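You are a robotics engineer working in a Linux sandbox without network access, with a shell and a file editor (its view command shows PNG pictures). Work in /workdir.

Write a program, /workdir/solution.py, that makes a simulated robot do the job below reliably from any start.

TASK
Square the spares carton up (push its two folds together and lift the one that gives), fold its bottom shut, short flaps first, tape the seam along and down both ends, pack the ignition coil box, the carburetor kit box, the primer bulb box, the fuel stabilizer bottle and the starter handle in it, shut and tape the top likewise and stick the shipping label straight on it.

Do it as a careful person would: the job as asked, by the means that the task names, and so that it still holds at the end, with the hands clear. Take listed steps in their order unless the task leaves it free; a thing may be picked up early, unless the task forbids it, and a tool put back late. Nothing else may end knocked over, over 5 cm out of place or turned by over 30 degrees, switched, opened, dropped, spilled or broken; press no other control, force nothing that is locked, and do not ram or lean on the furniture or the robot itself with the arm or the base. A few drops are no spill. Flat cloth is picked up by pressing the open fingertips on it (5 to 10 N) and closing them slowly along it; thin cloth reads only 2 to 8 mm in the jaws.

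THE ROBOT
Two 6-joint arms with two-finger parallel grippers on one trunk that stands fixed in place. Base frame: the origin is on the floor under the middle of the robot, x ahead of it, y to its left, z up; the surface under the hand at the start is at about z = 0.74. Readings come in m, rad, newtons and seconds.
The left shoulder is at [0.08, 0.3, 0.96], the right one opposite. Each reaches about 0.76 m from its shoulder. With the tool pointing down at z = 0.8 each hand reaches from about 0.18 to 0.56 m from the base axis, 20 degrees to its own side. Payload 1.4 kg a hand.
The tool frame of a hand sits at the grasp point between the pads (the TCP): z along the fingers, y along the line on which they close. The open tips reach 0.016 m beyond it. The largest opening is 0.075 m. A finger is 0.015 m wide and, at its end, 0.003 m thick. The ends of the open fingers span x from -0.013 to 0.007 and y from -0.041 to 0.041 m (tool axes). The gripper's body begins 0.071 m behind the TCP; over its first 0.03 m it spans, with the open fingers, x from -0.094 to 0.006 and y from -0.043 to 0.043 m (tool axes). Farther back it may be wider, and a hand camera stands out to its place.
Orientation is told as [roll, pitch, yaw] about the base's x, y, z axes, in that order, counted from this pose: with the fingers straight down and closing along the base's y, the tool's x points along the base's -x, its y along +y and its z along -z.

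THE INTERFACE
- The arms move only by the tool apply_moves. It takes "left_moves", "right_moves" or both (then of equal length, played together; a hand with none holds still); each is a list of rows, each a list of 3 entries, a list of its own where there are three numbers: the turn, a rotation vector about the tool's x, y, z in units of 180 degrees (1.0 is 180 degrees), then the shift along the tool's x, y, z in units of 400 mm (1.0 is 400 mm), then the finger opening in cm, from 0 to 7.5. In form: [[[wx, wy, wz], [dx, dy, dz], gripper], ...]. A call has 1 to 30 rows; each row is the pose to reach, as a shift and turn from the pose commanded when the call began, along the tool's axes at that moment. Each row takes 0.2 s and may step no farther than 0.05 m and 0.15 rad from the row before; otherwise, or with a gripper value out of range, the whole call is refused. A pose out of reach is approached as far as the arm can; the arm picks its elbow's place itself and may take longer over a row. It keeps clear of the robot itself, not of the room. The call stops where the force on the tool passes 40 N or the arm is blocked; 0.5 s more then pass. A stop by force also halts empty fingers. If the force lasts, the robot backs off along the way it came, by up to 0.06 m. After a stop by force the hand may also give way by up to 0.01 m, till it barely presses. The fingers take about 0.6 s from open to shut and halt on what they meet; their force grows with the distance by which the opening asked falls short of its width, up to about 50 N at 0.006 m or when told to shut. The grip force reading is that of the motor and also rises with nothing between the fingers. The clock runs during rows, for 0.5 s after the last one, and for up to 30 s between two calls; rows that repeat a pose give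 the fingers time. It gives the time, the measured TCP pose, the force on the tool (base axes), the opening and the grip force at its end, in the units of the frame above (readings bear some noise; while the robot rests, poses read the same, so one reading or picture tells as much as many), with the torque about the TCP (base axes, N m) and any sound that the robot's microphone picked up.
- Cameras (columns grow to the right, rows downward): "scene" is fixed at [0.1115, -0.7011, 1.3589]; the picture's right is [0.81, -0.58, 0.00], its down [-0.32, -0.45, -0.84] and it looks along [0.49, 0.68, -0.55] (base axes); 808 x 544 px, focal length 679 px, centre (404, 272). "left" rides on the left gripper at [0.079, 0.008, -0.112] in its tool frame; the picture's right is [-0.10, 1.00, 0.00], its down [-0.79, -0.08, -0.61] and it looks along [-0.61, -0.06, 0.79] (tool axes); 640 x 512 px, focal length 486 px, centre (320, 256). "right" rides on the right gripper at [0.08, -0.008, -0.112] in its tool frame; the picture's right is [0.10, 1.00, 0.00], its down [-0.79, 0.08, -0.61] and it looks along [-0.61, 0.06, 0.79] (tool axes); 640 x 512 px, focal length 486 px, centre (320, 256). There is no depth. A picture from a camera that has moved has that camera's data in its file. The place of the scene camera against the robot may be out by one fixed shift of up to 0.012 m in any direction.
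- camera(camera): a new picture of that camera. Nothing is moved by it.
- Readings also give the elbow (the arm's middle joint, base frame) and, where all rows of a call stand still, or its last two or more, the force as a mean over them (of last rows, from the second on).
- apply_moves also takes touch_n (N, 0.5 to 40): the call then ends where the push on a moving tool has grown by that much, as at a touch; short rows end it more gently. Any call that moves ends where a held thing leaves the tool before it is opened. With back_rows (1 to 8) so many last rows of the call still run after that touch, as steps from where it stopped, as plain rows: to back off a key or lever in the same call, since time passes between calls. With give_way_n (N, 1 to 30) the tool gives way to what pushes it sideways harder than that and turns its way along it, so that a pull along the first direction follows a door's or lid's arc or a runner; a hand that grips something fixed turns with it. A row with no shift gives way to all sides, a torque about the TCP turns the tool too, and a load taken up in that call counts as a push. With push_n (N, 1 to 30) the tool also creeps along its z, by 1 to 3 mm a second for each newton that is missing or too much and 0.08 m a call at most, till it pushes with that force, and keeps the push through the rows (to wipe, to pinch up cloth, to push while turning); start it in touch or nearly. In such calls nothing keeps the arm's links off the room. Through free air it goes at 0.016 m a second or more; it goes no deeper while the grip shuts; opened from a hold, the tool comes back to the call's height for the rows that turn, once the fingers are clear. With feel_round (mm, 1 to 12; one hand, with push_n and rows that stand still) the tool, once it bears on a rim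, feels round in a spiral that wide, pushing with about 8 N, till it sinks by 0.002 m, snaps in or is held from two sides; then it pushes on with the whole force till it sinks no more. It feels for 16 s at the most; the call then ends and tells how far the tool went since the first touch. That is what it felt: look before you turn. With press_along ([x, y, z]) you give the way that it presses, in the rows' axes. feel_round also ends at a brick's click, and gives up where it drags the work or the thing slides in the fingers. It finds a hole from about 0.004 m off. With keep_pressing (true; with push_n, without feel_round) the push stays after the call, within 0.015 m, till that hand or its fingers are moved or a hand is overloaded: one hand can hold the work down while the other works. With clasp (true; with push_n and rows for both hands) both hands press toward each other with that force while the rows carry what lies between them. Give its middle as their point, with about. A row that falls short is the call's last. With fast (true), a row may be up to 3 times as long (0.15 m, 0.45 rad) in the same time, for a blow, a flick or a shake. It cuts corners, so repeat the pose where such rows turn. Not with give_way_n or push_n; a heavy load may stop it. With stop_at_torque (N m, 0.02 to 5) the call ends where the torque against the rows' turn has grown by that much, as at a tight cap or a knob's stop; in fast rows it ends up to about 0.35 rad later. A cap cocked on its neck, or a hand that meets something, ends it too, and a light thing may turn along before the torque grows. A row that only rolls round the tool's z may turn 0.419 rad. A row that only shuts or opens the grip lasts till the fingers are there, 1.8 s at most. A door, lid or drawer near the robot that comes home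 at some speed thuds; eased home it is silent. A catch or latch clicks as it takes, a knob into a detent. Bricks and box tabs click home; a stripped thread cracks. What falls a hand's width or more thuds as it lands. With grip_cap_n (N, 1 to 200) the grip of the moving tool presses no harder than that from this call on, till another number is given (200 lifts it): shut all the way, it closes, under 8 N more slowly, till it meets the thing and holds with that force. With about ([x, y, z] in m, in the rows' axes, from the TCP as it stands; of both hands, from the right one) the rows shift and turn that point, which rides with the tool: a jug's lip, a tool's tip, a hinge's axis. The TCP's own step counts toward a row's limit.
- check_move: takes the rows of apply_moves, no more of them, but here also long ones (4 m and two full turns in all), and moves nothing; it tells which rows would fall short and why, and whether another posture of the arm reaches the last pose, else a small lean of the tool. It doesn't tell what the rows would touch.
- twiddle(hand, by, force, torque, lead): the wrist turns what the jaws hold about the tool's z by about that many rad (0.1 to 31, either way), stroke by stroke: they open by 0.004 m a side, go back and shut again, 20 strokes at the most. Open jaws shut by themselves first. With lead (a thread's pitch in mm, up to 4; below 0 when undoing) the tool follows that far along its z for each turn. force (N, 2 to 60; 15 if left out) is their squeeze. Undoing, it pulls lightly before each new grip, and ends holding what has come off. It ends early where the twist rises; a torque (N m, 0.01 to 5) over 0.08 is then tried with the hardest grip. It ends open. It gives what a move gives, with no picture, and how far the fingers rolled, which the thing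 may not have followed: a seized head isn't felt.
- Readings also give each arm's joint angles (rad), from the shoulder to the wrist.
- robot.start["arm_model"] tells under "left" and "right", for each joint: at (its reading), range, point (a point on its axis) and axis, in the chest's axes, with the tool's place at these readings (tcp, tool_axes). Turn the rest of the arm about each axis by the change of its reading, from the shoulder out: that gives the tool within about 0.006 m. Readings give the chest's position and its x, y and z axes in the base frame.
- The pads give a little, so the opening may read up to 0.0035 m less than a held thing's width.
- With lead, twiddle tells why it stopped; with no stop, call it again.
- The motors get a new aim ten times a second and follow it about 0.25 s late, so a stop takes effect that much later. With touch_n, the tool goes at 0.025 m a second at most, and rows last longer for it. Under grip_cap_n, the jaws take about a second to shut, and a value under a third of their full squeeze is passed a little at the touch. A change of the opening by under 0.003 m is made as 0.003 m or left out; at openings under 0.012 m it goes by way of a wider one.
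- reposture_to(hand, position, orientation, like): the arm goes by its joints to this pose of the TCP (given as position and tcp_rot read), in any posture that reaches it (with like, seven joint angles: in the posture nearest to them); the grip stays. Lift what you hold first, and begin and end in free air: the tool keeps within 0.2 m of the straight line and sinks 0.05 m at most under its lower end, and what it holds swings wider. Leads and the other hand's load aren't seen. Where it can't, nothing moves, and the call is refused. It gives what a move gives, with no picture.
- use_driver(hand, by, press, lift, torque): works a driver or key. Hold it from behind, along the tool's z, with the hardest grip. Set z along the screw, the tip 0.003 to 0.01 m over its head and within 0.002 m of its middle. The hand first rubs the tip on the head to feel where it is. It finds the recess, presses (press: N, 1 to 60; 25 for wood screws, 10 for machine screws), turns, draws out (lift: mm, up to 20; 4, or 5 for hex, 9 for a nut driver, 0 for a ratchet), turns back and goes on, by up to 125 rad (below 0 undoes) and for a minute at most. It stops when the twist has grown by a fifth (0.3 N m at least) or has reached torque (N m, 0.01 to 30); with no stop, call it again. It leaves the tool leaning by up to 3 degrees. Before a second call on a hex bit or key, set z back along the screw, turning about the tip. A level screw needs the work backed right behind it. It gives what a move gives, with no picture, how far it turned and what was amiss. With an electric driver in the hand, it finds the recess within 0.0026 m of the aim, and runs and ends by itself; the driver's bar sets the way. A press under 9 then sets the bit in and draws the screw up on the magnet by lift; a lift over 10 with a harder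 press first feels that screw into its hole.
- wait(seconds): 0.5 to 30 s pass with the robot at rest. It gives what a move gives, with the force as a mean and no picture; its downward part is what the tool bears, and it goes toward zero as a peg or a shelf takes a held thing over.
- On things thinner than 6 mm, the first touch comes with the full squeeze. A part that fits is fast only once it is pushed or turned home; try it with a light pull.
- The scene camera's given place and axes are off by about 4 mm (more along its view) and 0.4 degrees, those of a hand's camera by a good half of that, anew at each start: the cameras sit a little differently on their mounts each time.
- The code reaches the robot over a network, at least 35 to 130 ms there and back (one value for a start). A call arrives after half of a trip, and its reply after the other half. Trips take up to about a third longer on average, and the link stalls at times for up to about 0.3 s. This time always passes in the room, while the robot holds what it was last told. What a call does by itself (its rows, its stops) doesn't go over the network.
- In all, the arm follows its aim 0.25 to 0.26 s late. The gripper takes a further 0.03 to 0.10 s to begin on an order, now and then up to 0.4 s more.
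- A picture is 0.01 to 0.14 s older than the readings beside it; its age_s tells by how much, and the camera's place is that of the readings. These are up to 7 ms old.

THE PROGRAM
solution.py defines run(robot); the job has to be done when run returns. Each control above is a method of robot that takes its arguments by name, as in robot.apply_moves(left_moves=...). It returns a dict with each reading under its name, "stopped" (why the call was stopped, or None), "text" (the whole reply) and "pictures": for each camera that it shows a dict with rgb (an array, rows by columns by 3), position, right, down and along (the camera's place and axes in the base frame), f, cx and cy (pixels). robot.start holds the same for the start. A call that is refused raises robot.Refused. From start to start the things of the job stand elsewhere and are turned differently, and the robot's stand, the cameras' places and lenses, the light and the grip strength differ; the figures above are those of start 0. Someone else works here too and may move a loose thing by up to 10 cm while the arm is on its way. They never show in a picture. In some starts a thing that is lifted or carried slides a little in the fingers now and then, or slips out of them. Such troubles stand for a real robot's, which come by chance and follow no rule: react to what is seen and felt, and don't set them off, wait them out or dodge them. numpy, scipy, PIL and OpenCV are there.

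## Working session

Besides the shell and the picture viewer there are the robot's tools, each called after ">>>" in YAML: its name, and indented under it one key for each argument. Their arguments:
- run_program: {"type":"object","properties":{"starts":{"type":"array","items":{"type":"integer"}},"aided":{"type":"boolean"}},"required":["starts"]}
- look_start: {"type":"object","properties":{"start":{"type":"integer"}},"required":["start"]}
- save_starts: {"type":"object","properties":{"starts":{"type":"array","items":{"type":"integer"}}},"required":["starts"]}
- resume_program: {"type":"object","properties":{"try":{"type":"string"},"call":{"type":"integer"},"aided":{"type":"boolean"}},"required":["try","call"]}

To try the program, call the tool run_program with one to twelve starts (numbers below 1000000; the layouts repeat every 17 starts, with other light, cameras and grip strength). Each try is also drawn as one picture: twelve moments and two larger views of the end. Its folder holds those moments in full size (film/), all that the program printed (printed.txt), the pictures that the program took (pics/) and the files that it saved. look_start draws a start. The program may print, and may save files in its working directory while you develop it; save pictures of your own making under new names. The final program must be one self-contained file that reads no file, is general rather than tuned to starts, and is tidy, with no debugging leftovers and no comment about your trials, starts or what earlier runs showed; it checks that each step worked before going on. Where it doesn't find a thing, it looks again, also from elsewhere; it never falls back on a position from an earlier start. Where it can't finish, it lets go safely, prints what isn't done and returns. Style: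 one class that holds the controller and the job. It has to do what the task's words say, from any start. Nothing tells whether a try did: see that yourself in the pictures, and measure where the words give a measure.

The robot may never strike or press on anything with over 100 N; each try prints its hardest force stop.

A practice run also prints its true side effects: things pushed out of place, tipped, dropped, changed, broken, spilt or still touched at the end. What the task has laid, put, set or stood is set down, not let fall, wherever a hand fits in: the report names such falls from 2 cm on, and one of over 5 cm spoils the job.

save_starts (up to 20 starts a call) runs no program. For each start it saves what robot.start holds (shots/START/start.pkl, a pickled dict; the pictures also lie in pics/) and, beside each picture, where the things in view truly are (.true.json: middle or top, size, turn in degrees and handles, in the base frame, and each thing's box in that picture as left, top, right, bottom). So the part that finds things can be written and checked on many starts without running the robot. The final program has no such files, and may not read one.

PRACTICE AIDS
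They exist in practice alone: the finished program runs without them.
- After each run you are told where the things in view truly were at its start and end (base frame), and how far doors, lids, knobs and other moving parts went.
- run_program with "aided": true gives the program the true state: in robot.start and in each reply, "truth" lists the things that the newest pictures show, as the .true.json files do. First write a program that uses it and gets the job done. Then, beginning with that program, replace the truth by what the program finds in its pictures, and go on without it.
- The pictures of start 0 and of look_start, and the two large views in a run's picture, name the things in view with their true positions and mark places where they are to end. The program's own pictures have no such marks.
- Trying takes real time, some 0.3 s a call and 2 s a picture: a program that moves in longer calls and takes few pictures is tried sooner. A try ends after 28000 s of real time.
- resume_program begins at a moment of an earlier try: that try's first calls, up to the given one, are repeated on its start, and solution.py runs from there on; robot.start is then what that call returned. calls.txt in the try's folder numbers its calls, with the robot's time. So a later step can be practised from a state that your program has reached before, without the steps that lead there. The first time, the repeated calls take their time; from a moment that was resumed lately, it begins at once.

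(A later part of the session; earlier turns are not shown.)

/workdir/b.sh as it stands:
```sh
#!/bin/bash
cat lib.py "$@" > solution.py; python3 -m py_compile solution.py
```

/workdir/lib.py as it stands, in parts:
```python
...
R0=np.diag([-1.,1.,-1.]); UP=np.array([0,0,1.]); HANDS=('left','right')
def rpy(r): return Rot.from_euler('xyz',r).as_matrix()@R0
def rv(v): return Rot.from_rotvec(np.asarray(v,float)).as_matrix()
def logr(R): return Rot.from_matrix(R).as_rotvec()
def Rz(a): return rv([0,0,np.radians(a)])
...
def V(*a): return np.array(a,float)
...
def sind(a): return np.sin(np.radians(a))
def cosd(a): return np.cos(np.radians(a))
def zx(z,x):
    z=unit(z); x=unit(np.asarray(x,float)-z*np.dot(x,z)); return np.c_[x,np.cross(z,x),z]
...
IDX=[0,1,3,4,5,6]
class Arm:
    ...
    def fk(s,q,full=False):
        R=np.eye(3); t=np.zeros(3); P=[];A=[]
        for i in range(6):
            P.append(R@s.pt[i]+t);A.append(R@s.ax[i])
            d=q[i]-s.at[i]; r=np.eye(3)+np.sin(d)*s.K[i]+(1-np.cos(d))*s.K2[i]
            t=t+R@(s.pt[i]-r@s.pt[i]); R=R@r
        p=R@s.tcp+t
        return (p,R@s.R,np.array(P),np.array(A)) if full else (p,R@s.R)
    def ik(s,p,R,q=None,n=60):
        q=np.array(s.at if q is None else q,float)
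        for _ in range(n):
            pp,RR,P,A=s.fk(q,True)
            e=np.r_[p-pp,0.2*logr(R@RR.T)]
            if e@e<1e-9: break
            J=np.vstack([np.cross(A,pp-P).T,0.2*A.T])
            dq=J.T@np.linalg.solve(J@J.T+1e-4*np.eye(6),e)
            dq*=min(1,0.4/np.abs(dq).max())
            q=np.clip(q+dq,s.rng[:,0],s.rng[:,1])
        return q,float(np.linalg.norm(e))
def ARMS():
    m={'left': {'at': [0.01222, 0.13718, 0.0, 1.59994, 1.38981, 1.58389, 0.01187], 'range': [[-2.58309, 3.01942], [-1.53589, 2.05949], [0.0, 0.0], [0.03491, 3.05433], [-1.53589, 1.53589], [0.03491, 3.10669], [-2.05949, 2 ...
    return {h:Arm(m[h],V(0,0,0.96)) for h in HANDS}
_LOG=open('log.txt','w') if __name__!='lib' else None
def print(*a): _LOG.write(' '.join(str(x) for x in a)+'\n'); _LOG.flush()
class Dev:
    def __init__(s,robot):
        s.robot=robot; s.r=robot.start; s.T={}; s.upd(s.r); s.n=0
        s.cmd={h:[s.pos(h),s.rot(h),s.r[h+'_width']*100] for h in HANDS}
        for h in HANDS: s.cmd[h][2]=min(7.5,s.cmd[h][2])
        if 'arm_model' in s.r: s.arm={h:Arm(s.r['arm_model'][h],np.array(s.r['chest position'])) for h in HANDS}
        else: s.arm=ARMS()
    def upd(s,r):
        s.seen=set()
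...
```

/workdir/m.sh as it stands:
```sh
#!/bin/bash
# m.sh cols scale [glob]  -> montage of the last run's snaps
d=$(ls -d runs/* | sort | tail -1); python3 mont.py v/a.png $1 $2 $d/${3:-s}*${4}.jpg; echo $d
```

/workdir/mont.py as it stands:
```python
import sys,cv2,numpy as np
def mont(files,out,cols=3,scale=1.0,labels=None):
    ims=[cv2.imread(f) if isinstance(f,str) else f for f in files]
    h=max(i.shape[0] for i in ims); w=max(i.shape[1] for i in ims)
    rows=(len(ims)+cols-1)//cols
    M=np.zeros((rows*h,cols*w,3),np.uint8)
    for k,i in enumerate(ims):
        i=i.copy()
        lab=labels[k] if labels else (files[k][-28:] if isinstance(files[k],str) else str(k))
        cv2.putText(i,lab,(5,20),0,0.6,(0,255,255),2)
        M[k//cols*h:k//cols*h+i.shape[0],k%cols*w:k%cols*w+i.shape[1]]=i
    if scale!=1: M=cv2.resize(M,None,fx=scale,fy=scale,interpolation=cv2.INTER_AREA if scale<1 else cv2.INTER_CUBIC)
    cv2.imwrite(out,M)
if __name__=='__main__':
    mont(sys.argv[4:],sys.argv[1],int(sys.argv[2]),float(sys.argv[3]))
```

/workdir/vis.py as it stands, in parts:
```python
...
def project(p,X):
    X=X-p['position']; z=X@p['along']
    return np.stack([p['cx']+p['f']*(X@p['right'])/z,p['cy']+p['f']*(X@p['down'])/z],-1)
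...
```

```bash
cd /workdir; cat > t3.py <<'E'
import sys
from vis import *
from builtins import print
arms=ARMS()
def grav(a,q):
    p,R,P,A=a.fk(q,True)
    M=[((P[1]+P[2])/2,1.0,2),(P[2],0.4,2),((P[2]+P[3])/2,0.6,3),(P[3],0.4,3),(P[4],0.4,4),(P[5],0.4,5),(p+R@V(-.04,0,-.08),0.7,6)]
    return np.array([sum(A[j]@np.cross(x-P[j],V(0,0,-9.81*m)) for x,m,k in M if k>j) for j in range(6)])
for st in ('14','3'):
  obs,o=pickle.load(open(f'v/obs{st}.pkl','rb'))
  for mode in (0,1,2,3):
    G=[grav(arms[ob[0]],ob[1]) for ob in obs]
    def res(x,each=False):
        out=[]
        for (h,q,tp,tR,p,X,m,n),g in zip(obs,G):
            y=x[3+(h=='right')*24:][:24]; a=arms[h]
            dq=y[:6]+(mode>=2)*y[12:18]*g+(mode>=3)*y[18:24]*np.tanh(g/0.1)
            p0,Ra=a.fk(q); p1,Rb=a.fk(q+dq); dR=Rb@Ra.T
            pp=dict(p); pp['position']=tp+p1-p0+dR@(p['position']-tp)+(mode>=1)*tR@y[6:9]
            dR=dR@rv((mode>=1)*tR@y[9:12])
            for k in('right','down','along'): pp[k]=dR@p[k]
            XX=(X-o)@rv([0,0,x[2]]).T+o+V(x[0],x[1],0)
            out.append(((project(pp,XX)-m)*n).sum(1))
        if each: return out
        pri=np.r_[[.03]*6,[.002]*3,[.004]*3,[.01]*6,[.01]*6]
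        return np.r_[np.concatenate(out)*0.3,x[:2]/.0005,x[2]/.005,x[3:]/np.r_[pri,pri]]
    r=least_squares(res,np.zeros(51),loss='soft_l1',x_scale=0.01); x=r.x
    print(st,mode,'carton',x[:3],'rms',np.round([np.sqrt(np.mean(e**2)) for e in res(x,True)],1))
    for k in(3,27): y=x[k:k+24]; print('   off',np.round(np.degrees(y[:6]),2),'cam',np.round(y[6:9]*1e3,1),np.round(np.degrees(y[9:12]),2),'sag',np.round(np.degrees(y[12:18]),2),'bl',np.round(np.degrees(y[18:]),2))
print(np.round(G[:14],2))
E
python3 t3.py
```

```text
14 0 carton [-0.0064  0.0027 -0.017 ] rms [2.3 1.3 1.6 2.1 1.5 1.5 1.6 1.3 1.5 2.  1.1 3.4 1.7 2.3 1.8 1.7 1.6 3.3 0.9 5.7 2.8 1.3 2.  1.2 2.6 1.1 1.6 1.7]
   off [-0.11 -0.15  0.99  1.08  1.2  -1.22] cam [ 0.  0. -0.] [-0. -0.  0.] sag [ 0.  0.  0.  0. -0. -0.] bl [-0.  0. -0. -0.  0. -0.]
   off [-0.99 -0.15  0.57  1.01 -1.56  2.34] cam [0. 0. 0.] [0. 0. 0.] sag [0. 0. 0. 0. 0. 0.] bl [0. 0. 0. 0. 0. 0.]
14 1 carton [-0.009   0.0001 -0.0124] rms [0.7 1.2 1.1 1.4 0.9 1.1 1.1 1.  0.9 1.8 1.1 2.  1.1 0.5 1.9 1.5 0.9 1.8 1.  5.8 1.7 1.7 2.  0.9 2.2 1.  1.2 1. ]
   off [ 0.44 -0.18  0.9   1.11  1.34 -0.06] cam [ 0.2 -2.1  1.3] [ 0.1  -0.04  0.06] sag [ 0. -0. -0. -0. -0. -0.] bl [-0.  0.  0. -0. -0.  0.]
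   off [-1.07  0.09  0.55  1.29 -1.5   2.15] cam [ 2.9  1.9 -0.3] [ 0.26 -0.56 -0.05] sag [0. 0. 0. 0. 0. 0.] bl [0. 0. 0. 0. 0. 0.]
14 2 carton [-0.0089  0.0008 -0.014 ] rms [0.6 0.9 0.8 1.2 0.8 1.1 0.9 0.9 0.8 1.5 0.9 1.4 0.8 0.7 1.7 1.5 0.6 1.5 0.9 5.  1.  1.3 1.  0.4 1.1 0.6 1.8 1.2]
   off [ 0.63 -0.61  0.05  0.74  1.61  0.03] cam [-0.  -2.5  0.1] [ 0.04 -0.05  0.07] sag [-0.    0.03  0.24 -0.15 -0.43  0.06] bl [ 0.  0.  0.  0. -0.  0.]
   off [-0.85 -0.98  0.51  0.78 -1.46  2.49] cam [ 1.3  0.3 -0.4] [ 0.13 -0.3   0.04] sag [-0.    0.07  0.1   0.58  0.03  0.13] bl [0. 0. 0. 0. 0. 0.]
14 3 carton [-0.0091  0.0004 -0.0149] rms [0.6 0.8 0.9 1.2 0.8 1.1 1.  0.9 0.8 1.4 0.8 1.5 0.8 0.7 1.6 1.4 0.6 1.6 0.9 4.9 0.8 1.4 0.9 0.5 1.1 0.7 1.7 1.3]
   off [ 0.7  -0.58 -0.12  0.77  1.61  0.03] cam [-0.3 -2.6  0. ] [ 0.03 -0.01  0.07] sag [-0.    0.03  0.27 -0.16 -0.3   0.03] bl [-0.   -0.06 -0.01 -0.04 -0.05  0.35]
   off [-0.84 -0.97  0.53  0.7  -1.44  2.51] cam [ 2.   0.1 -0.8] [ 0.06 -0.38  0.04] sag [-0.    0.09  0.11  0.41 -0.08  0.05] bl [ 0.   -0.1   0.06  0.09  0.04  1.41]
3 0 carton [-0.0047 -0.0082 -0.0268] rms [ 1.2  2.3  0.5  1.2  1.6  2.4  1.1  3.4  3.8  1.3  1.7  1.3 13.3  2.   1.3  2.1  2.3  1.5  2.3  3.1  3.   2.2  1.9  1.2  1.1  2.2  1.2  0.8]
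   off [ 1.21  0.27 -0.19 -0.27 -0.18 -0.4 ] cam [-0.  0.  0.] [-0.  0.  0.] sag [-0.  0. -0. -0.  0. -0.] bl [-0. -0. -0.  0.  0. -0.]
   off [-1.39  0.38  0.88  1.59  0.44  0.08] cam [0. 0. 0.] [0. 0. 0.] sag [0. 0. 0. 0. 0. 0.] bl [0. 0. 0. 0. 0. 0.]
3 1 carton [-0.0051 -0.0084 -0.0307] rms [ 1.6  2.1  1.4  1.3  1.4  1.8  1.4  2.5  3.5  1.1  1.7  1.2 12.8  1.8  1.6  1.8  2.   1.6  1.4  2.8  2.2  1.2  2.   1.1  0.7  1.7  1.1  1. ]
   off [ 1.26  0.09 -0.06 -0.24 -0.21 -0.91] cam [-1.9  2.6  0.2] [ 0.23  0.07 -0.  ] sag [ 0. -0. -0. -0.  0. -0.] bl [ 0.  0.  0.  0. -0.  0.]
   off [-1.68 -0.23  1.61  1.44  0.24  0.15] cam [0.5 2.5 3.1] [ 0.3  -0.36 -0.03] sag [0. 0. 0. 0. 0. 0.] bl [0. 0. 0. 0. 0. 0.]
3 2 carton [-0.0056 -0.0066 -0.0282] rms [ 1.2  1.8  0.8  0.9  1.5  1.8  1.1  1.4  3.6  1.   1.1  1.1 12.6  1.2  0.9  1.7  1.7  1.5  1.6  1.8  1.7  0.7  1.7  1.3  0.8  1.2  1.   1.2]
   off [ 1.11 -1.37 -0.27 -0.3  -0.2  -0.86] cam [-2.7  3.4  0.7] [ 0.21  0.33 -0.03] sag [-0.    0.08  0.15  0.36  0.8  -0.17] bl [-0.  0. -0.  0.  0. -0.]
   off [-1.29 -1.51  1.25  1.25  0.42  0.54] cam [-0.7  2.1  4.2] [ 0.24 -0.05 -0.02] sag [-0.    0.09  0.08  0.6   0.4  -0.02] bl [0. 0. 0. 0. 0. 0.]
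3 3 carton [-0.0056 -0.0068 -0.0286] rms [ 1.3  1.5  0.7  1.3  1.4  1.8  0.9  0.9  3.6  1.1  1.   1.  12.6  1.1  0.9  1.7  1.4  1.   1.3  1.   1.6  0.7  1.5  1.4  1.3  1.   1.1  0.9]
   off [ 1.13 -1.17 -0.3  -0.26 -0.18 -0.86] cam [-2.6  2.9  1. ] [ 0.14  0.21 -0.04] sag [-0.    0.07  0.16  0.16  0.2  -0.04] bl [ 0.   -0.11 -0.03  0.07  0.22 -0.54]
   off [-1.25 -1.56  1.03  0.99  0.31  0.59] cam [-1.4  2.1  3.1] [ 0.23  0.05 -0.02] sag [-0.    0.1   0.16  0.1   0.27 -0.03] bl [-0.   -0.13  0.1   0.21  0.17 -0.41]
[[ 0.    3.58  5.76  0.38  0.01  0.  ]
 [ 0.    3.74  6.18  0.77  0.03  0.01]
 [ 0.    4.98  6.03  0.66 -0.24  0.01]
 [ 0.    7.9   5.57  0.21 -0.54  0.01]
 [ 0.    8.32  5.74  0.35 -0.01  0.  ]
 [ 0.    5.97  5.81  0.54  0.13  0.01]
 [ 0.    3.77  6.05  0.81  0.14  0.01]
 [ 0.    8.94  4.65 -0.33  0.31 -0.01]
 [ 0.    7.87  3.19 -0.85  0.48 -0.01]
 [ 0.    5.28  3.67 -0.77  0.5  -0.01]
 [ 0.    6.6   3.44 -0.35  0.63  0.  ]
 [ 0.    5.34  4.65  0.47  0.61 -0.01]
 [ 0.    7.78  5.08  0.35  0.55 -0.  ]
 [ 0.    7.67  5.2  -0.13  0.65  0.01]]
```

```bash
cd /workdir; cat > t3.py <<'E'
import sys
from vis import *
from builtins import print
arms=ARMS()
def grav(a,q):
    p,R,P,A=a.fk(q,True)
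    M=[((P[1]+P[2])/2,1.0,2),(P[2],0.4,2),((P[2]+P[3])/2,0.6,3),(P[3],0.4,3),(P[4],0.4,4),(P[5],0.4,5),(p+R@V(-.04,0,-.08),0.7,6)]
    return np.array([sum(A[j]@np.cross(x-P[j],V(0,0,-9.81*m)) for x,m,k in M if k>j) for j in range(6)])
for st,dy in (('14',-0.2),('3',-0.4)):
  obs,o=pickle.load(open(f'v/obs{st}.pkl','rb'))
  obs=[ob for i,ob in enumerate(obs) if (st,i) not in (('14',19),('3',8),('3',12))]
  for mode in (0,1,2):
    G=[grav(arms[ob[0]],ob[1]) for ob in obs]
    def res(x,each=False):
        out=[]
        for (h,q,tp,tR,p,X,m,n),g in zip(obs,G):
            y=x[3+(h=='right')*24:][:24]; a=arms[h]
            dq=y[:6]+y[12:18]*g
            p0,Ra=a.fk(q); p1,Rb=a.fk(q+dq); dR=Rb@Ra.T
            pp=dict(p); pp['position']=tp+p1-p0+dR@(p['position']-tp)+tR@y[6:9]+(mode==1)*y[18:21]
            dR=dR@rv(tR@y[9:12])
            for k in('right','down','along'): pp[k]=dR@p[k]
            XX=(X-o)@Rz(dy).T+o
            out.append(((project(pp,XX)-m)*n).sum(1)+x[0]*100*(mode==2))
        if each: return out
        pri=np.r_[[.03]*6,[.002]*3,[.004]*3,[.003,.003,.003,.01,.01,.01],[.01]*6]
        return np.r_[np.concatenate(out)*0.3,x[:3]/.1,x[3:]/np.r_[pri,pri]]
    r=least_squares(res,np.zeros(51),loss='soft_l1',x_scale=0.01); x=r.x
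    print(st,mode,'cost',round(r.cost),x[0]*100,'rms',np.round([np.sqrt(np.mean(e**2)) for e in res(x,True)],1))
    for k in(3,27): y=x[k:k+24]; print('   off',np.round(np.degrees(y[:6]),2),'cam',np.round(y[6:9]*1e3,1),np.round(np.degrees(y[9:12]),2),'sag',np.round(np.degrees(y[12:18]),2),'base',np.round(1e3*y[18:21],1))
E
python3 t3.py; python3 -c "
import cv2;i=cv2.imread('runs/006_start14/s09_cal_left.jpg');j=cv2.imread('runs/006_start14/s17_cal_right.jpg');import numpy as np;cv2.imwrite('v/a.png',cv2.resize(np.hstack([i[:400],j[:400]]),None,fx=1.5,fy=1.5))"
```

```text
14 0 cost 334 0.0 rms [1.  1.4 1.  1.1 1.1 1.1 1.4 0.9 1.  3.2 1.2 2.3 1.1 0.8 1.4 1.6 0.9 2.3 0.8 0.8 1.6 1.3 1.  1.3 1.3 2.8 3.6]
   off [-0.12  1.35 -0.66  1.    1.64 -0.03] cam [-1.4 -3.9  1.9] [-0.17 -0.04  0.07] sag [ 0.   -0.1   0.12 -0.33 -1.33  0.07] base [0. 0. 0.]
   off [-1.44  1.46 -0.81  1.53 -1.24  1.37] cam [1.7 2.7 2.5] [ 0.88 -0.56 -0.01] sag [ 0.   -0.07 -0.04  0.74 -1.01  0.11] base [0. 0. 0.]
14 1 cost 164 0.0 rms [0.6 0.8 0.8 1.2 0.8 1.1 1.  1.  0.8 1.4 0.8 1.3 0.8 0.8 1.7 1.3 0.6 1.3 0.7 0.9 1.2 1.1 0.5 1.  0.6 1.8 1.3]
   off [-0.12 -0.71  0.02  0.57  1.68 -0.13] cam [ 0.3 -2.6 -0.6] [ 0.01 -0.09  0.07] sag [-0.    0.04  0.28 -0.15 -0.42  0.04] base [ 6.1 -5.6  0.8]
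   off [-0.41 -1.67  1.11  0.99 -1.36  2.26] cam [ 2.6  0.6 -3.4] [ 0.2  -0.45  0.03] sag [-0.    0.1   0.04  0.46 -0.48  0.13] base [13.6 -1.  -4.7]
14 2 cost 307 1.2181269191039699 rms [0.7 1.3 1.  1.  1.1 0.9 1.  1.  0.8 3.2 0.9 2.9 0.9 0.8 1.5 1.6 0.8 2.  0.8 0.7 1.5 1.5 0.8 1.4 0.9 2.7 3.3]
   off [-0.17  1.41 -0.43  1.07  1.6  -0.07] cam [-0.1 -3.6 -0.4] [-0.15 -0.08  0.07] sag [ 0.   -0.09  0.06 -0.35 -1.41  0.1 ] base [ 0. -0. -0.]
   off [-1.43  1.62 -0.55  1.49 -1.2   1.31] cam [4.1 3.  0.4] [ 0.89 -0.77 -0.  ] sag [ 0.   -0.08 -0.09  0.68 -1.34  0.16] base [0. 0. 0.]
3 0 cost 359 0.0 rms [1.2 1.8 0.8 0.8 1.4 1.8 1.2 1.6 1.1 1.  0.9 1.2 1.4 1.7 4.3 1.6 1.7 2.6 1.9 1.9 2.  1.9 1.7 1.  1.1 1.4]
   off [-0.24 -1.38 -0.54 -0.24 -0.21 -0.97] cam [-2.7  3.8  1.7] [ 0.18  0.34 -0.02] sag [-0.    0.08  0.17  0.43  0.81 -0.21] base [0. 0. 0.]
   off [-0.98  0.28 -0.03  1.65  0.59 -0.21] cam [-4.   2.   9.4] [ 0.47  0.25 -0.04] sag [ 0.   -0.02 -0.07  1.08  0.04 -0.13] base [0. 0. 0.]
3 1 cost 211 0.0 rms [1.1 1.1 0.6 0.8 1.5 1.4 1.  1.4 1.3 0.9 1.  1.2 0.9 1.6 1.7 1.6 1.7 1.6 1.4 0.7 1.2 0.8 0.9 1.2 1.  1.1]
   off [-0.15 -2.34  0.    0.24 -0.24 -0.88] cam [-1.6  3.7 -2.4] [ 0.18  0.3  -0.01] sag [-0.    0.11  0.1   0.25  0.46 -0.13] base [ 3.  -1.2 -7.2]
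   off [ 0.16 -2.9   2.04  1.86  0.57  0.73] cam [ 0.1  2.1 -1. ] [ 0.14 -0.09 -0.  ] sag [-0.    0.15 -0.02  0.38 -0.28 -0.  ] base [18.   2.2 -9.6]
3 2 cost 321 1.5682869008383962 rms [1.4 1.1 0.6 0.7 1.6 1.5 1.2 1.8 1.2 1.2 0.9 1.1 1.4 1.8 3.7 1.3 2.5 2.8 1.8 1.7 1.6 1.4 1.4 1.  1.  1.3]
   off [-0.23 -0.56 -0.75  0.24 -0.2  -0.93] cam [ 0.   3.4 -0.8] [ 0.13  0.19 -0.02] sag [ 0.    0.04  0.06  0.37  0.67 -0.22] base [ 0. -0. -0.]
   off [-0.86  0.49 -0.3   1.8   0.72 -0.18] cam [-1.2  1.6  6. ] [ 0.37  0.1  -0.04] sag [ 0.   -0.02 -0.06  0.95 -0.18 -0.12] base [0. 0. 0.]
```

View /workdir/v/a.png

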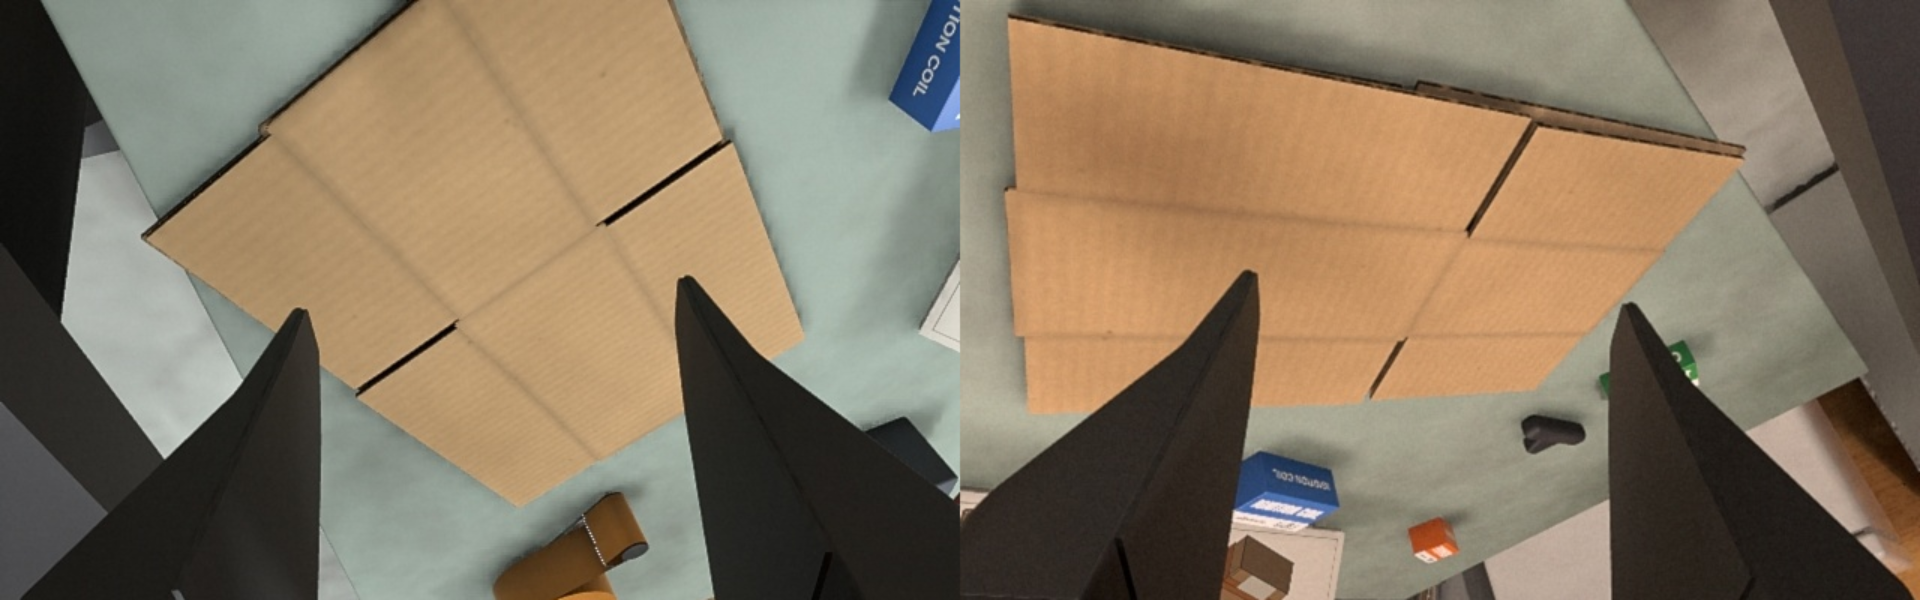

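```bash
cd /workdir
python3 - <<'E'
s=open('t3.py').read()
s=s.replace("for mode in (0,1,2):","for mode in (1,):").replace("dq=y[:6]+y[12:18]*g","dq=y[:6]+np.radians([0,.09,.12,.3,.3,.3])*g")
s+="    pickle.dump({h:np.r_[x[k:k+12],x[k+18:k+21]] for h,k in(('left',3),('right',27))},open(f'/workdir/v/cal{st}.pkl','wb'))\n"
s=s.replace("print(np.round(G[:14],2))\n","")
open('t3b.py','w').write(s)
s=open('lib.py').read()
s=s.replace("    def ik(s,","""    cal=np.zeros(15)
    def grav(s,q):
        p,R,P,A=s.fk(q,True)
        X=np.array([(P[1]+P[2])/2,P[2],(P[2]+P[3])/2,P[3],P[4],P[5],p+R@V(-.04,0,-.08)]); m=V(1,.4,.6,.4,.4,.4,.7); k=V(2,2,3,3,4,5,6)
        Mm=(k[None]>np.arange(6)[:,None])*m; c=Mm@X-Mm.sum(1)[:,None]*P
        return -9.81*(A[:,0]*c[:,1]-A[:,1]*c[:,0])
    def dq(s,q): return s.cal[:6]+np.radians([0,.09,.12,.3,.3,.3])*s.grav(q)
    def true(s,q):
        p,R=s.fk(q+s.dq(q)); return p+s.cal[12:15],R
    def solve(s,p,R,q):
        d=s.dq(q); rng=s.rng; s.rng=rng+d[:,None]+V(.015,-.015)
        t,e=s.ik(p-s.cal[12:15],R,q+d); s.rng=rng
        return t-s.dq(t-d),e
    def ik(s,""")
s=s[:s.index('class Dev:')]+'''FRIC=V(.007,.007,.010,.009,.007,.009)
class Dev:
    def __init__(s,robot,cal=None,state=None):
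        s.robot=robot; s.r=robot.start; s.T={}; s.upd(s.r); s.n=0; s.k=0
        s.arm=ARMS()
        if cal:
            c=pickle.load(open(f'/workdir/v/cal{cal}.pkl','rb'))
            for h in HANDS: s.arm[h].cal=c[h]
        s.bias={h:np.zeros(6) for h in HANDS}; s.sgn={h:np.zeros(6) for h in HANDS}; s.grip={h:7.5 for h in HANDS}
        s.cmd={};s.des={};s.goal={}
        if state: s.__dict__.update(pickle.load(open(state,'rb')))
        else:
            for h in HANDS: s.sync(h)
    def mark(s,name):
        s.wait(0.5); print('MARK',name,'call',s.n)
        pickle.dump({k:getattr(s,k) for k in('bias','sgn','grip','cmd','des','goal','n','T','k','x') if hasattr(s,k)},open(f'mark_{name}.pkl','wb'))
    def sync(s,h):
        s.cmd[h]=(np.array(s.r[h+'_position']),rpy(s.r[h+'_tcp_rot'])); s.des[h]=s.q(h); s.goal[h]=s.pose(h); s.sgn[h]=np.zeros(6)
    def upd(s,r):
        s.seen=set()
        for t in r.get('truth') or []: s.T[t['name']]=t; s.seen.add(t['name'])
    def q(s,h): return np.array(s.r[h+'_joint angles'])[IDX]
    def pose(s,h): return s.arm[h].true(s.q(h))
    def pos(s,h): return s.pose(h)[0]
    def rot(s,h): return s.pose(h)[1]
    def go(s,left=None,right=None,v=0.03,w=0.11,hold=0,quiet=False,ff=1,**kw):
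        paths={h:(p if isinstance(p,list) else [p]) for h,p in (('left',left),('right',right)) if p is not None}
        n=max(len(p) for p in paths.values())
        cur={h:[*s.goal[h],s.grip[h]] for h in paths}; rows={h:[] for h in paths}
        for i in range(n):
            nxt={}
            for h,P in paths.items():
                t=list(P[min(i,len(P)-1)])+[None]*3
                nxt[h]=[cur[h][k] if t[k] is None else t[k] for k in range(3)]; nxt[h][0]=np.array(nxt[h][0],float)
            m=int(max(1,*[np.ceil(max(np.linalg.norm(nxt[h][0]-cur[h][0])/v,np.linalg.norm(logr(cur[h][1].T@nxt[h][1]))/w)-1e-6) for h in paths]))
            for h in paths:
                a,b=cur[h],nxt[h]; W=logr(a[1].T@b[1])
                rows[h]+=[[a[0]+(b[0]-a[0])*k/m,a[1]@rv(W*k/m),b[2]] for k in range(1,m+1)]
            cur=nxt
        for h in paths:
            rows[h]+=[rows[h][-1]]*hold
            q=s.des[h]; sg=s.sgn[h]; out=[]; worst=0
            for p,R,g in rows[h]:
                t,e=s.arm[h].solve(p,R,q); worst=max(worst,e); sg=np.clip(sg+(t-q)/0.002,-1,1); q=t
                out.append((s.arm[h].fk(q+s.bias[h]+ff*FRIC*sg),g,q,sg,(p,R)))
            if worst>0.002: print('  IKERR',h,round(worst,4))
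            rows[h]=out
        N=len(next(iter(rows.values()))); i=0
        while i<N:
            j=min(N,i+30)
            j=min([j]+[k for h in paths for k in range(i+1,j) if np.linalg.norm(logr(s.cmd[h][1].T@rows[h][k][0][1]))>2.8])
            args={}
            for h in paths:
                p0,Ra=s.cmd[h]
                args[h+'_moves']=[[(logr(Ra.T@R)/np.pi).tolist(),(Ra.T@(p-p0)/0.4).tolist(),float(g)] for (p,R),g,*_ in rows[h][i:j]]
            s.r=s.robot.apply_moves(**args,**kw); s.upd(s.r); s.n+=1
            for h in paths: s.cmd[h],s.grip[h],s.des[h],s.sgn[h],s.goal[h]=rows[h][j-1]
            if 'out of reach' in s.r['text']: s.r['stopped']='reach'
            if s.r['stopped']:
                print('  STOPPED',s.r['stopped'])
                for h in paths: s.sync(h)
                break
            i=j
        if not quiet: s.rep(list(paths))
        return not s.r['stopped']
    def settle(s,hs=HANDS,n=2,tol=0.002):
        for _ in range(n):
            todo=[h for h in hs if np.linalg.norm(s.pos(h)-s.goal[h][0])>tol or np.linalg.norm(logr(s.rot(h)@s.goal[h][1].T))>tol*8]
            if not todo: break
            for h in todo:
                e=s.des[h]-s.q(h); sg=np.where(np.abs(e)>0.003,np.sign(e),s.sgn[h])
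                s.bias[h]=s.bias[h]+np.where(np.abs(e)>0.003,e,0); s.sgn[h]=sg
            s.go(**{h:s.goal[h] for h in todo},hold=1)
    def rep(s,hs=HANDS):
        for h in hs:
            p,R=s.pose(h)
            print(f' #{s.n} t={s.r["t"]} {h[0]} p',np.round(p,3),'e',np.round(1e3*(p-s.goal[h][0]),1),'deg',np.round(np.degrees(logr(R@s.goal[h][1].T)),1),'F',s.r[h+'_ft_force'],'w',s.r[h+'_width'],'q',np.round(s.q(h),2),'eq',np.round(1e3*(s.q(h)-s.des[h])).astype(int),''.join('+' if x>.5 else '-' if x<-.5 else '0' for x in s.sgn[h]))
        for l in s.r['text'].split('\\n'):
            if not l.startswith(('t:','left_','right_','chest','right joints','left joints')): print('  TEXT',l)
    def post(s,h,p,R,like=None):
        q,e=s.arm[h].solve(np.array(p,float),R,s.des[h] if like is None else np.array(like,float)); P,RR=s.arm[h].fk(q+s.bias[h])
        s.r=s.robot.reposture_to(hand=h,position=P.tolist(),orientation=Rot.from_matrix(RR@R0).as_euler('xyz').tolist(),like=np.insert(q,2,0).tolist()); s.n+=1; s.upd(s.r)
        s.cmd[h]=(P,RR); s.des[h]=q; s.sgn[h]=np.zeros(6); s.goal[h]=(np.array(p,float),R); s.rep([h])
    def wait(s,t): s.r=s.robot.wait(seconds=t); s.n+=1; s.upd(s.r)
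    def cam(s,c):
        r=s.robot.camera(camera=c); s.n+=1; s.upd(r); p=r['pictures'][c]
        if c!='scene':
            a=s.arm[c]; q=s.q(c); tp,tR=np.array(s.r[c+'_position']),rpy(s.r[c+'_tcp_rot']); p1,R1=a.true(q)
            p=dict(p); p['position']=p1+R1@(tR.T@(p['position']-tp)+a.cal[6:9]); dR=R1@rv(a.cal[9:12])@tR.T
            for k in('right','down','along'): p[k]=dR@p[k]
        return p
    def snap(s,name,cams=('scene',)):
        s.k+=1
        for c in cams:
            p=s.cam(c); im=np.ascontiguousarray(p['rgb'][:,:,::-1])
            cv2.imwrite(f's{s.k:02d}_{name}_{c}.jpg',im,[1,95])
            pickle.dump({'pic':p,'T':{k:s.T[k] for k in s.seen},'r':{k:v for k,v in s.r.items() if k not in('pictures','truth')},'pose':{h:s.pose(h) for h in HANDS}},open(f's{s.k:02d}_{name}_{c}.pkl','wb'))
        s.state(name)
    def state(s,name=''):
        c=s.T.get('spares carton',{})
        print(f'== {name} #{s.n} carton',c.get('centre'),c.get('yaw'),c.get('tilt'),'' if 'spares carton' in s.seen else '(stale)',' '.join(''.join(w[0] if w!='back' else 'k' for w in k.split()[2:])+'=%d'%t['now'] for k,t in sorted(s.T.items()) if 'now' in t and k in s.seen))
'''
s=s.replace("_LOG=open('log.txt','w') if __name__!='lib' else None","_LOG=open('log.txt','w') if __name__!='lib' else __import__('sys').stdout")
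open('lib.py','w').write(s)
E
python3 t3b.py
cat > e2.py <<'E'
def run(robot):
    d=Dev(robot,3)
    c=d.T['spares carton']; o=V(*c['centre'][:2],0.74); C=Rz(c['yaw']); ex,ey=C[:,0],C[:,1]
    def tool(dirn,phi): return zx(dirn*cosd(phi)-UP*sind(phi),-ey)
    def at(tip,R,g=0): return (tip-0.016*R[:,2]+0.003*R[:,0],R,g)
    A=o-0.107*ex; B=o+0.105*ex
    Rl=tool(ex,60); Rr=tool(-ex,70)
    d.go(left=at(A-0.015*ex+0.06*UP,Rl),right=at(B+0.168*ex+0.06*UP,Rr))
    d.go(left=at(A-0.015*ex+0.02*UP,Rl),right=at(B+0.168*ex+0.02*UP,Rr))
    d.go(left=at(A-0.015*ex-0.008*UP,Rl),right=at(B+0.168*ex-0.008*UP,Rr),v=0.005)
    zl=d.pos('left')[2]+0.016*Rl[2,2]-0.74; zr=d.pos('right')[2]+0.016*Rr[2,2]-0.74
    print(zl,zr)
    A=A+UP*zl; B=B+UP*zr
    d.go(left=[at(A-0.015*ex,Rl),at(A+0.008*ex,Rl)],right=[at(B+0.168*ex,Rr),at(B+0.145*ex,Rr)],v=0.004)
    d.snap('touch',['scene','left','right'])
    def arc(th,r=0.135): return at(B+r*(ex*cosd(th)+UP*sind(th)),tool(-ex,max(35,min(70,75-th))))
    d.go(right=at(B+0.135*ex,Rr),v=0.004); d.snap('push',['right'])
    for a,b in ((0,12),(12,30),(30,60),(60,90)):
        d.go(right=[arc(t) for t in np.arange(a+2,b+1,2)],v=0.01); d.snap(f'th{b}',['right'])
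    d.snap('sq')
    d.go(right=[arc(t) for t in np.arange(88,50,-4)],v=0.01); d.snap('back',['scene'])
    d.wait(5); d.state()
E
./b.sh e2.py
```

```text
14 1 cost 191 0.0 rms [0.7 0.9 0.9 1.3 0.9 1.2 1.1 1.3 0.9 1.4 0.9 0.9 0.9 0.8 1.7 1.5 0.7 1.4 0.7 1.4 1.2 1.3 0.5 1.4 0.8 1.7 1.1]
   off [ 0.04 -1.64  0.98  0.88  1.49 -0.02] cam [ 0.1 -1.8  0.2] [0.12 0.05 0.03] sag [ 0.  0.  0.  0. -0. -0.] base [ 8.9 -5.  -0.6]
   off [-0.21 -1.64  0.66  1.08 -1.54  2.54] cam [ 1.2  0.5 -1.5] [ 0.11 -0.25  0.01] sag [-0. -0. -0. -0. -0. -0.] base [14.8 -3.1 -2.8]
3 1 cost 228 0.0 rms [1.2 1.4 0.7 0.9 1.4 1.4 1.  1.5 1.5 0.8 1.  1.1 1.  1.9 1.6 1.9 1.5 2.  1.8 0.5 1.4 1.  0.7 1.2 0.9 0.9]
   off [-0.17 -1.95 -0.19  0.06 -0.18 -0.91] cam [-1.7  3.5 -1.5] [ 0.14  0.26 -0.01] sag [ 0.  0. -0.  0. -0. -0.] base [ 1.4 -0.9 -5.8]
   off [-0.03 -1.74  1.19  1.5   0.29  0.53] cam [0.1 1.8 1.6] [ 0.21 -0.13 -0.01] sag [ 0. -0.  0. -0.  0.  0.] base [16.6  1.5 -3.8]
```

>>> run_program:
  starts: [3]
  aided: true

```text
start 3: the program ran to its end; ended at 29 s after 21 calls; force stops 0; side effects: spares carton right is still touched; spares carton left is still touched; picture: runs/007_start3/film.png
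truly, at the start (base frame, m): spares carton middle [0.357, 0.124, 0.742], turned -76.0 degrees; ignition coil box middle [0.568, 0.298, 0.758], turned -24.0 degrees; spares carton inside top [0.316, 0.114, 0.818], turned -76.0 degrees; carburetor kit box middle [0.275, 0.443, 0.752], turned 23.0 degrees; primer bulb box middle [0.443, 0.494, 0.756], turned -74.0 degrees; fuel stabilizer bottle middle [0.397, 0.355, 0.753], turned -61.0 degrees; starter handle middle [0.289, 0.322, 0.75], turned -93.0 degrees; shipping label middle [0.549, -0.338, 0.815], turned -63.0 degrees; spares carton back bottom flap middle [0.308, -0.042, 0.751], turned to 0.0 degrees (shut 90.0, open 0.0); spares carton right bottom flap middle [0.319, -0.071, 0.744], turned to -0.0 degrees (shut 90.0, open 0.0); spares carton front bottom flap middle [0.273, 0.103, 0.742], turned to 0.0 degrees (shut 90.0, open 0.0); spares carton back wall middle [0.392, -0.022, 0.751], turned to 178.0 degrees (shut 90.0, open 0.0); spares carton left bottom flap middle [0.27, 0.134, 0.748], turned to 0.0 degrees (shut 90.0, open 0.0); spares carton right wall middle [0.399, -0.052, 0.744], turned to 2.0 degrees (shut 90.0, open 0.0); spares carton left wall middle [0.35, 0.153, 0.748], turned to 2.0 degrees (shut 90.0, open 0.0); spares carton back top flap middle [0.476, -0.002, 0.751], turned to 0.0 degrees (shut 90.0, open 0.0)
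truly, at the end (base frame, m): spares carton middle [0.357, 0.133, 0.784], turned -75.0 degrees; ignition coil box middle [0.568, 0.298, 0.758], turned -24.0 degrees; spares carton inside top [0.308, 0.153, 0.855], turned -75.0 degrees; carburetor kit box middle [0.275, 0.443, 0.752], turned 23.0 degrees; primer bulb box middle [0.443, 0.494, 0.756], turned -74.0 degrees; fuel stabilizer bottle middle [0.397, 0.355, 0.753], turned -61.0 degrees; starter handle middle [0.289, 0.322, 0.75], turned -93.0 degrees; shipping label middle [0.549, -0.338, 0.815], turned -63.0 degrees; spares carton right wall middle [0.398, -0.025, 0.861], turned to 2.0 degrees (shut 90.0, open 0.0); spares carton left wall middle [0.349, 0.162, 0.778], turned to 2.0 degrees (shut 90.0, open 0.0); spares carton back wall middle [0.391, 0.005, 0.854], turned to 178.0 degrees (shut 90.0, open 0.0); spares carton right bottom flap middle [0.319, -0.046, 0.86], turned to -0.0 degrees (shut 90.0, open 0.0); spares carton right top flap middle [0.478, -0.004, 0.86], turned to 0.0 degrees (shut 90.0, open 0.0); spares carton back bottom flap middle [0.307, -0.017, 0.854], turned to 0.0 degrees (shut 90.0, open 0.0); spares carton left bottom flap middle [0.269, 0.141, 0.778], turned to 0.0 degrees (shut 90.0, open 0.0); spares carton left top flap middle [0.429, 0.183, 0.778], turned to 0.0 degrees (shut 90.0, open 0.0)
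truly, parts that move: spares carton back bottom flap turns from 90 (shut) to 0 (open) degrees: 0 at the start, 0 to 0 on the way, 0 at the end; spares carton right bottom flap turns from 90 (shut) to 0 (open) degrees: -0 at the start, -0 to -0 on the way, -0 at the end; spares carton front bottom flap turns from 90 (shut) to 0 (open) degrees: 0 at the start, 0 to 0 on the way, -0 at the end; spares carton back wall turns from 90 (shut) to 0 (open) degrees: 178 at the start, 178 to 178 on the way, 178 at the end; spares carton left bottom flap turns from 90 (shut) to 0 (open) degrees: 0 at the start, 0 to 0 on the way, 0 at the end; spares carton right wall turns from 90 (shut) to 0 (open) degrees: 2 at the start, 2 to 2 on the way, 2 at the end; spares carton left wall turns from 90 (shut) to 0 (open) degrees: 2 at the start, 2 to 2 on the way, 2 at the end; spares carton back top flap turns from 90 (shut) to 0 (open) degrees: 0 at the start, 0 to 0 on the way, 0 at the end
```

```bash
cd /workdir; d=$(./m.sh 4 0.6); cat $d/log.txt
```

```text
 #1 t=2.5 l p [0.321 0.25  0.816] e [-1.2  0.9  1.7] deg [0.2 0.2 0.4] F [0.2, 0.1, 1.3] w 0.0 q [-0.14  0.32  2.26  0.52  1.06  0.13] eq [ -2 -10   3   7   5   4] -++--+
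 #1 t=2.5 r p [ 0.423 -0.147  0.817] e [ 1.4 -0.6  2.4] deg [-0.2 -0.4 -0.4] F [-1.7, -0.9, 0.9] w 0.0 q [0.26 0.7  1.55 0.83 1.22 0.01] eq [-1 -8  0 -1  5  6] -+----
 #2 t=3.5 l p [0.323 0.25  0.775] e [0.4 0.8 1.2] deg [0.1 0.  0.5] F [-0.3, 0.4, 0.9] w 0.0 q [-0.14  0.45  2.3   0.35  1.05  0.14] eq [-2 -5  0  2  3  6] -++--+
 #2 t=3.5 r p [ 0.421 -0.148  0.778] e [-0.5 -1.   3.2] deg [-0.  -0.4  0. ] F [-0.5, 0.6, 0.2] w 0.0 q [0.26 0.77 1.6  0.71 1.22 0.01] eq [ -1 -15  11  -3   3  -1] -++---
 #3 t=5.2 l p [0.322 0.25  0.754] e [-0.8  0.1  7.9] deg [-0.8  0.3  0.8] F [-1.3, 3.4, 8.5] w 0.0 q [-0.15  0.53  2.31  0.26  1.04  0.14] eq [ -9 -25   2  27 -13   6] -++--+
 #3 t=5.2 r p [ 0.422 -0.147  0.752] e [ 0.3 -0.5  5.1] deg [ 0.1 -0.4  0. ] F [1.0, -1.0, 4.3] w 0.0 q [0.26 0.83 1.61 0.64 1.22 0.01] eq [ -1 -17   7   4   1  -1] -++---
-0.00014686718634593365 -0.002934760293652916
 #4 t=7.4 l p [0.327 0.233 0.754] e [-1.   5.8  0.2] deg [0.9 0.2 0.6] F [-1.3, 4.7, 3.8] w 0.0 q [-0.08  0.52  2.31  0.23  1.07  0.22] eq [-13  -7   2  10  16  -5] +-0-++
 #4 t=7.4 r p [ 0.416 -0.128  0.754] e [-0.1 -3.1  1.5] deg [ 0.   0.  -0.2] F [1.0, -2.1, 0.4] w 0.0 q [0.31 0.83 1.61 0.63 1.22 0.06] eq [-7 -7  6  3  0 -4] +-+--+
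== touch #7 carton [0.357, 0.124, 0.742] -77.0 0  kbf=0 ktf=0 kw=178 fbf=0 lbf=0 ltf=0 lw=2 rbf=0 rw=2
 #8 t=8.8 r p [ 0.416 -0.126  0.753] e [  2.2 -11.5   0.7] deg [-1.   0.  -0.6] F [-0.3, -4.3, 3.9] w 0.0 q [0.32 0.83 1.61 0.63 1.23 0.08] eq [-22  -5   3  13  17 -12] +-0-0+
== push #9 carton [0.357, 0.124, 0.742] -77.0 0  kbf=0 ktf=0 kw=178 fbf=0 lbf=0 ltf=0 lw=2 rbf=0 rw=2
 #10 t=10.6 r p [ 0.415 -0.128  0.77 ] e [  2.1 -14.1  -9.1] deg [-2.9 -0.5 -0.1] F [0.3, -2.4, -1.7] w 0.0 q [0.28 0.8  1.6  0.67 1.14 0.04] eq [-15  12   4  -2  52 -16] ---+--
== th12 #11 carton [0.357, 0.125, 0.747] -77.0 2  kbf=0 kw=178 fbf=0 lbf=0 ltf=0 lw=2 rbf=0 rw=2
 #12 t=13.1 r p [ 0.421 -0.124  0.807] e [ 10.7 -20.5  -9.3] deg [-4.1 -2.2 -0.7] F [0.1, -5.8, 0.3] w 0.0 q [ 0.19  0.79  1.57  0.75  0.86 -0.06] eq [-32   4 -10  -1  79 -24] -+-+--
== th30 #13 carton [0.358, 0.126, 0.758] -75.0 9  kbf=0 kw=178 fbf=0 lbf=0 ltf=0 lw=2 rbf=0 rw=2
 #14 t=16.7 r p [ 0.408 -0.072  0.862] e [  9.1 -15.3  -0.8] deg [-1.3 -0.5 -1.9] F [3.5, -8.3, 3.6] w 0.0 q [0.26 0.72 1.58 0.74 0.63 0.06] eq [-39  -3  -7  18  24 -13] +-+-0+
== th60 #15 carton [0.358, 0.134, 0.785] -75.0 24  kbf=0 kw=178 lbf=0 ltf=0 lw=2 rbf=0 rtf=0 rw=2
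 #16 t=20.4 r p [ 0.397 -0.012  0.898] e [ 14.  -20.9  16.9] deg [ 1.1  1.1 -3.1] F [3.6, -13.2, 9.2] w 0.0 q [0.39 0.64 1.6  0.58 0.61 0.34] eq [-66 -28 -12  56 -27  -7] +-+-++
== th90 #17 carton [0.357, 0.144, 0.804] -74.0 36  kbf=0 ktf=0 kw=178 lbf=0 ltf=0 lw=2 rbf=0 rtf=0 rw=2
== sq #18 carton [0.357, 0.144, 0.804] -74.0 36  kbf=0 ktf=0 kw=178 lbf=0 ltf=0 lw=2 rbf=0 rtf=0 rw=2
 #19 t=23.1 r p [ 0.403 -0.074  0.855] e [ 0.1 -1.9  2.4] deg [ 0.5 -0.5 -0.2] F [-0.9, 0.5, -0.8] w 0.0 q [0.25 0.74 1.59 0.74 0.6  0.  ] eq [ -6 -11  11  -6  -6  -6] -+-+--
== back #20 carton [0.357, 0.133, 0.785] -75.0 24  kbf=0 ktf=0 kw=178 lbf=0 ltf=0 lw=2 rbf=0 rtf=0 rw=2
==  #21 carton [0.357, 0.133, 0.784] -75.0 24  kbf=0 ktf=0 kw=178 lbf=0 ltf=0 lw=2 rbf=0 rtf=0 rw=2
```

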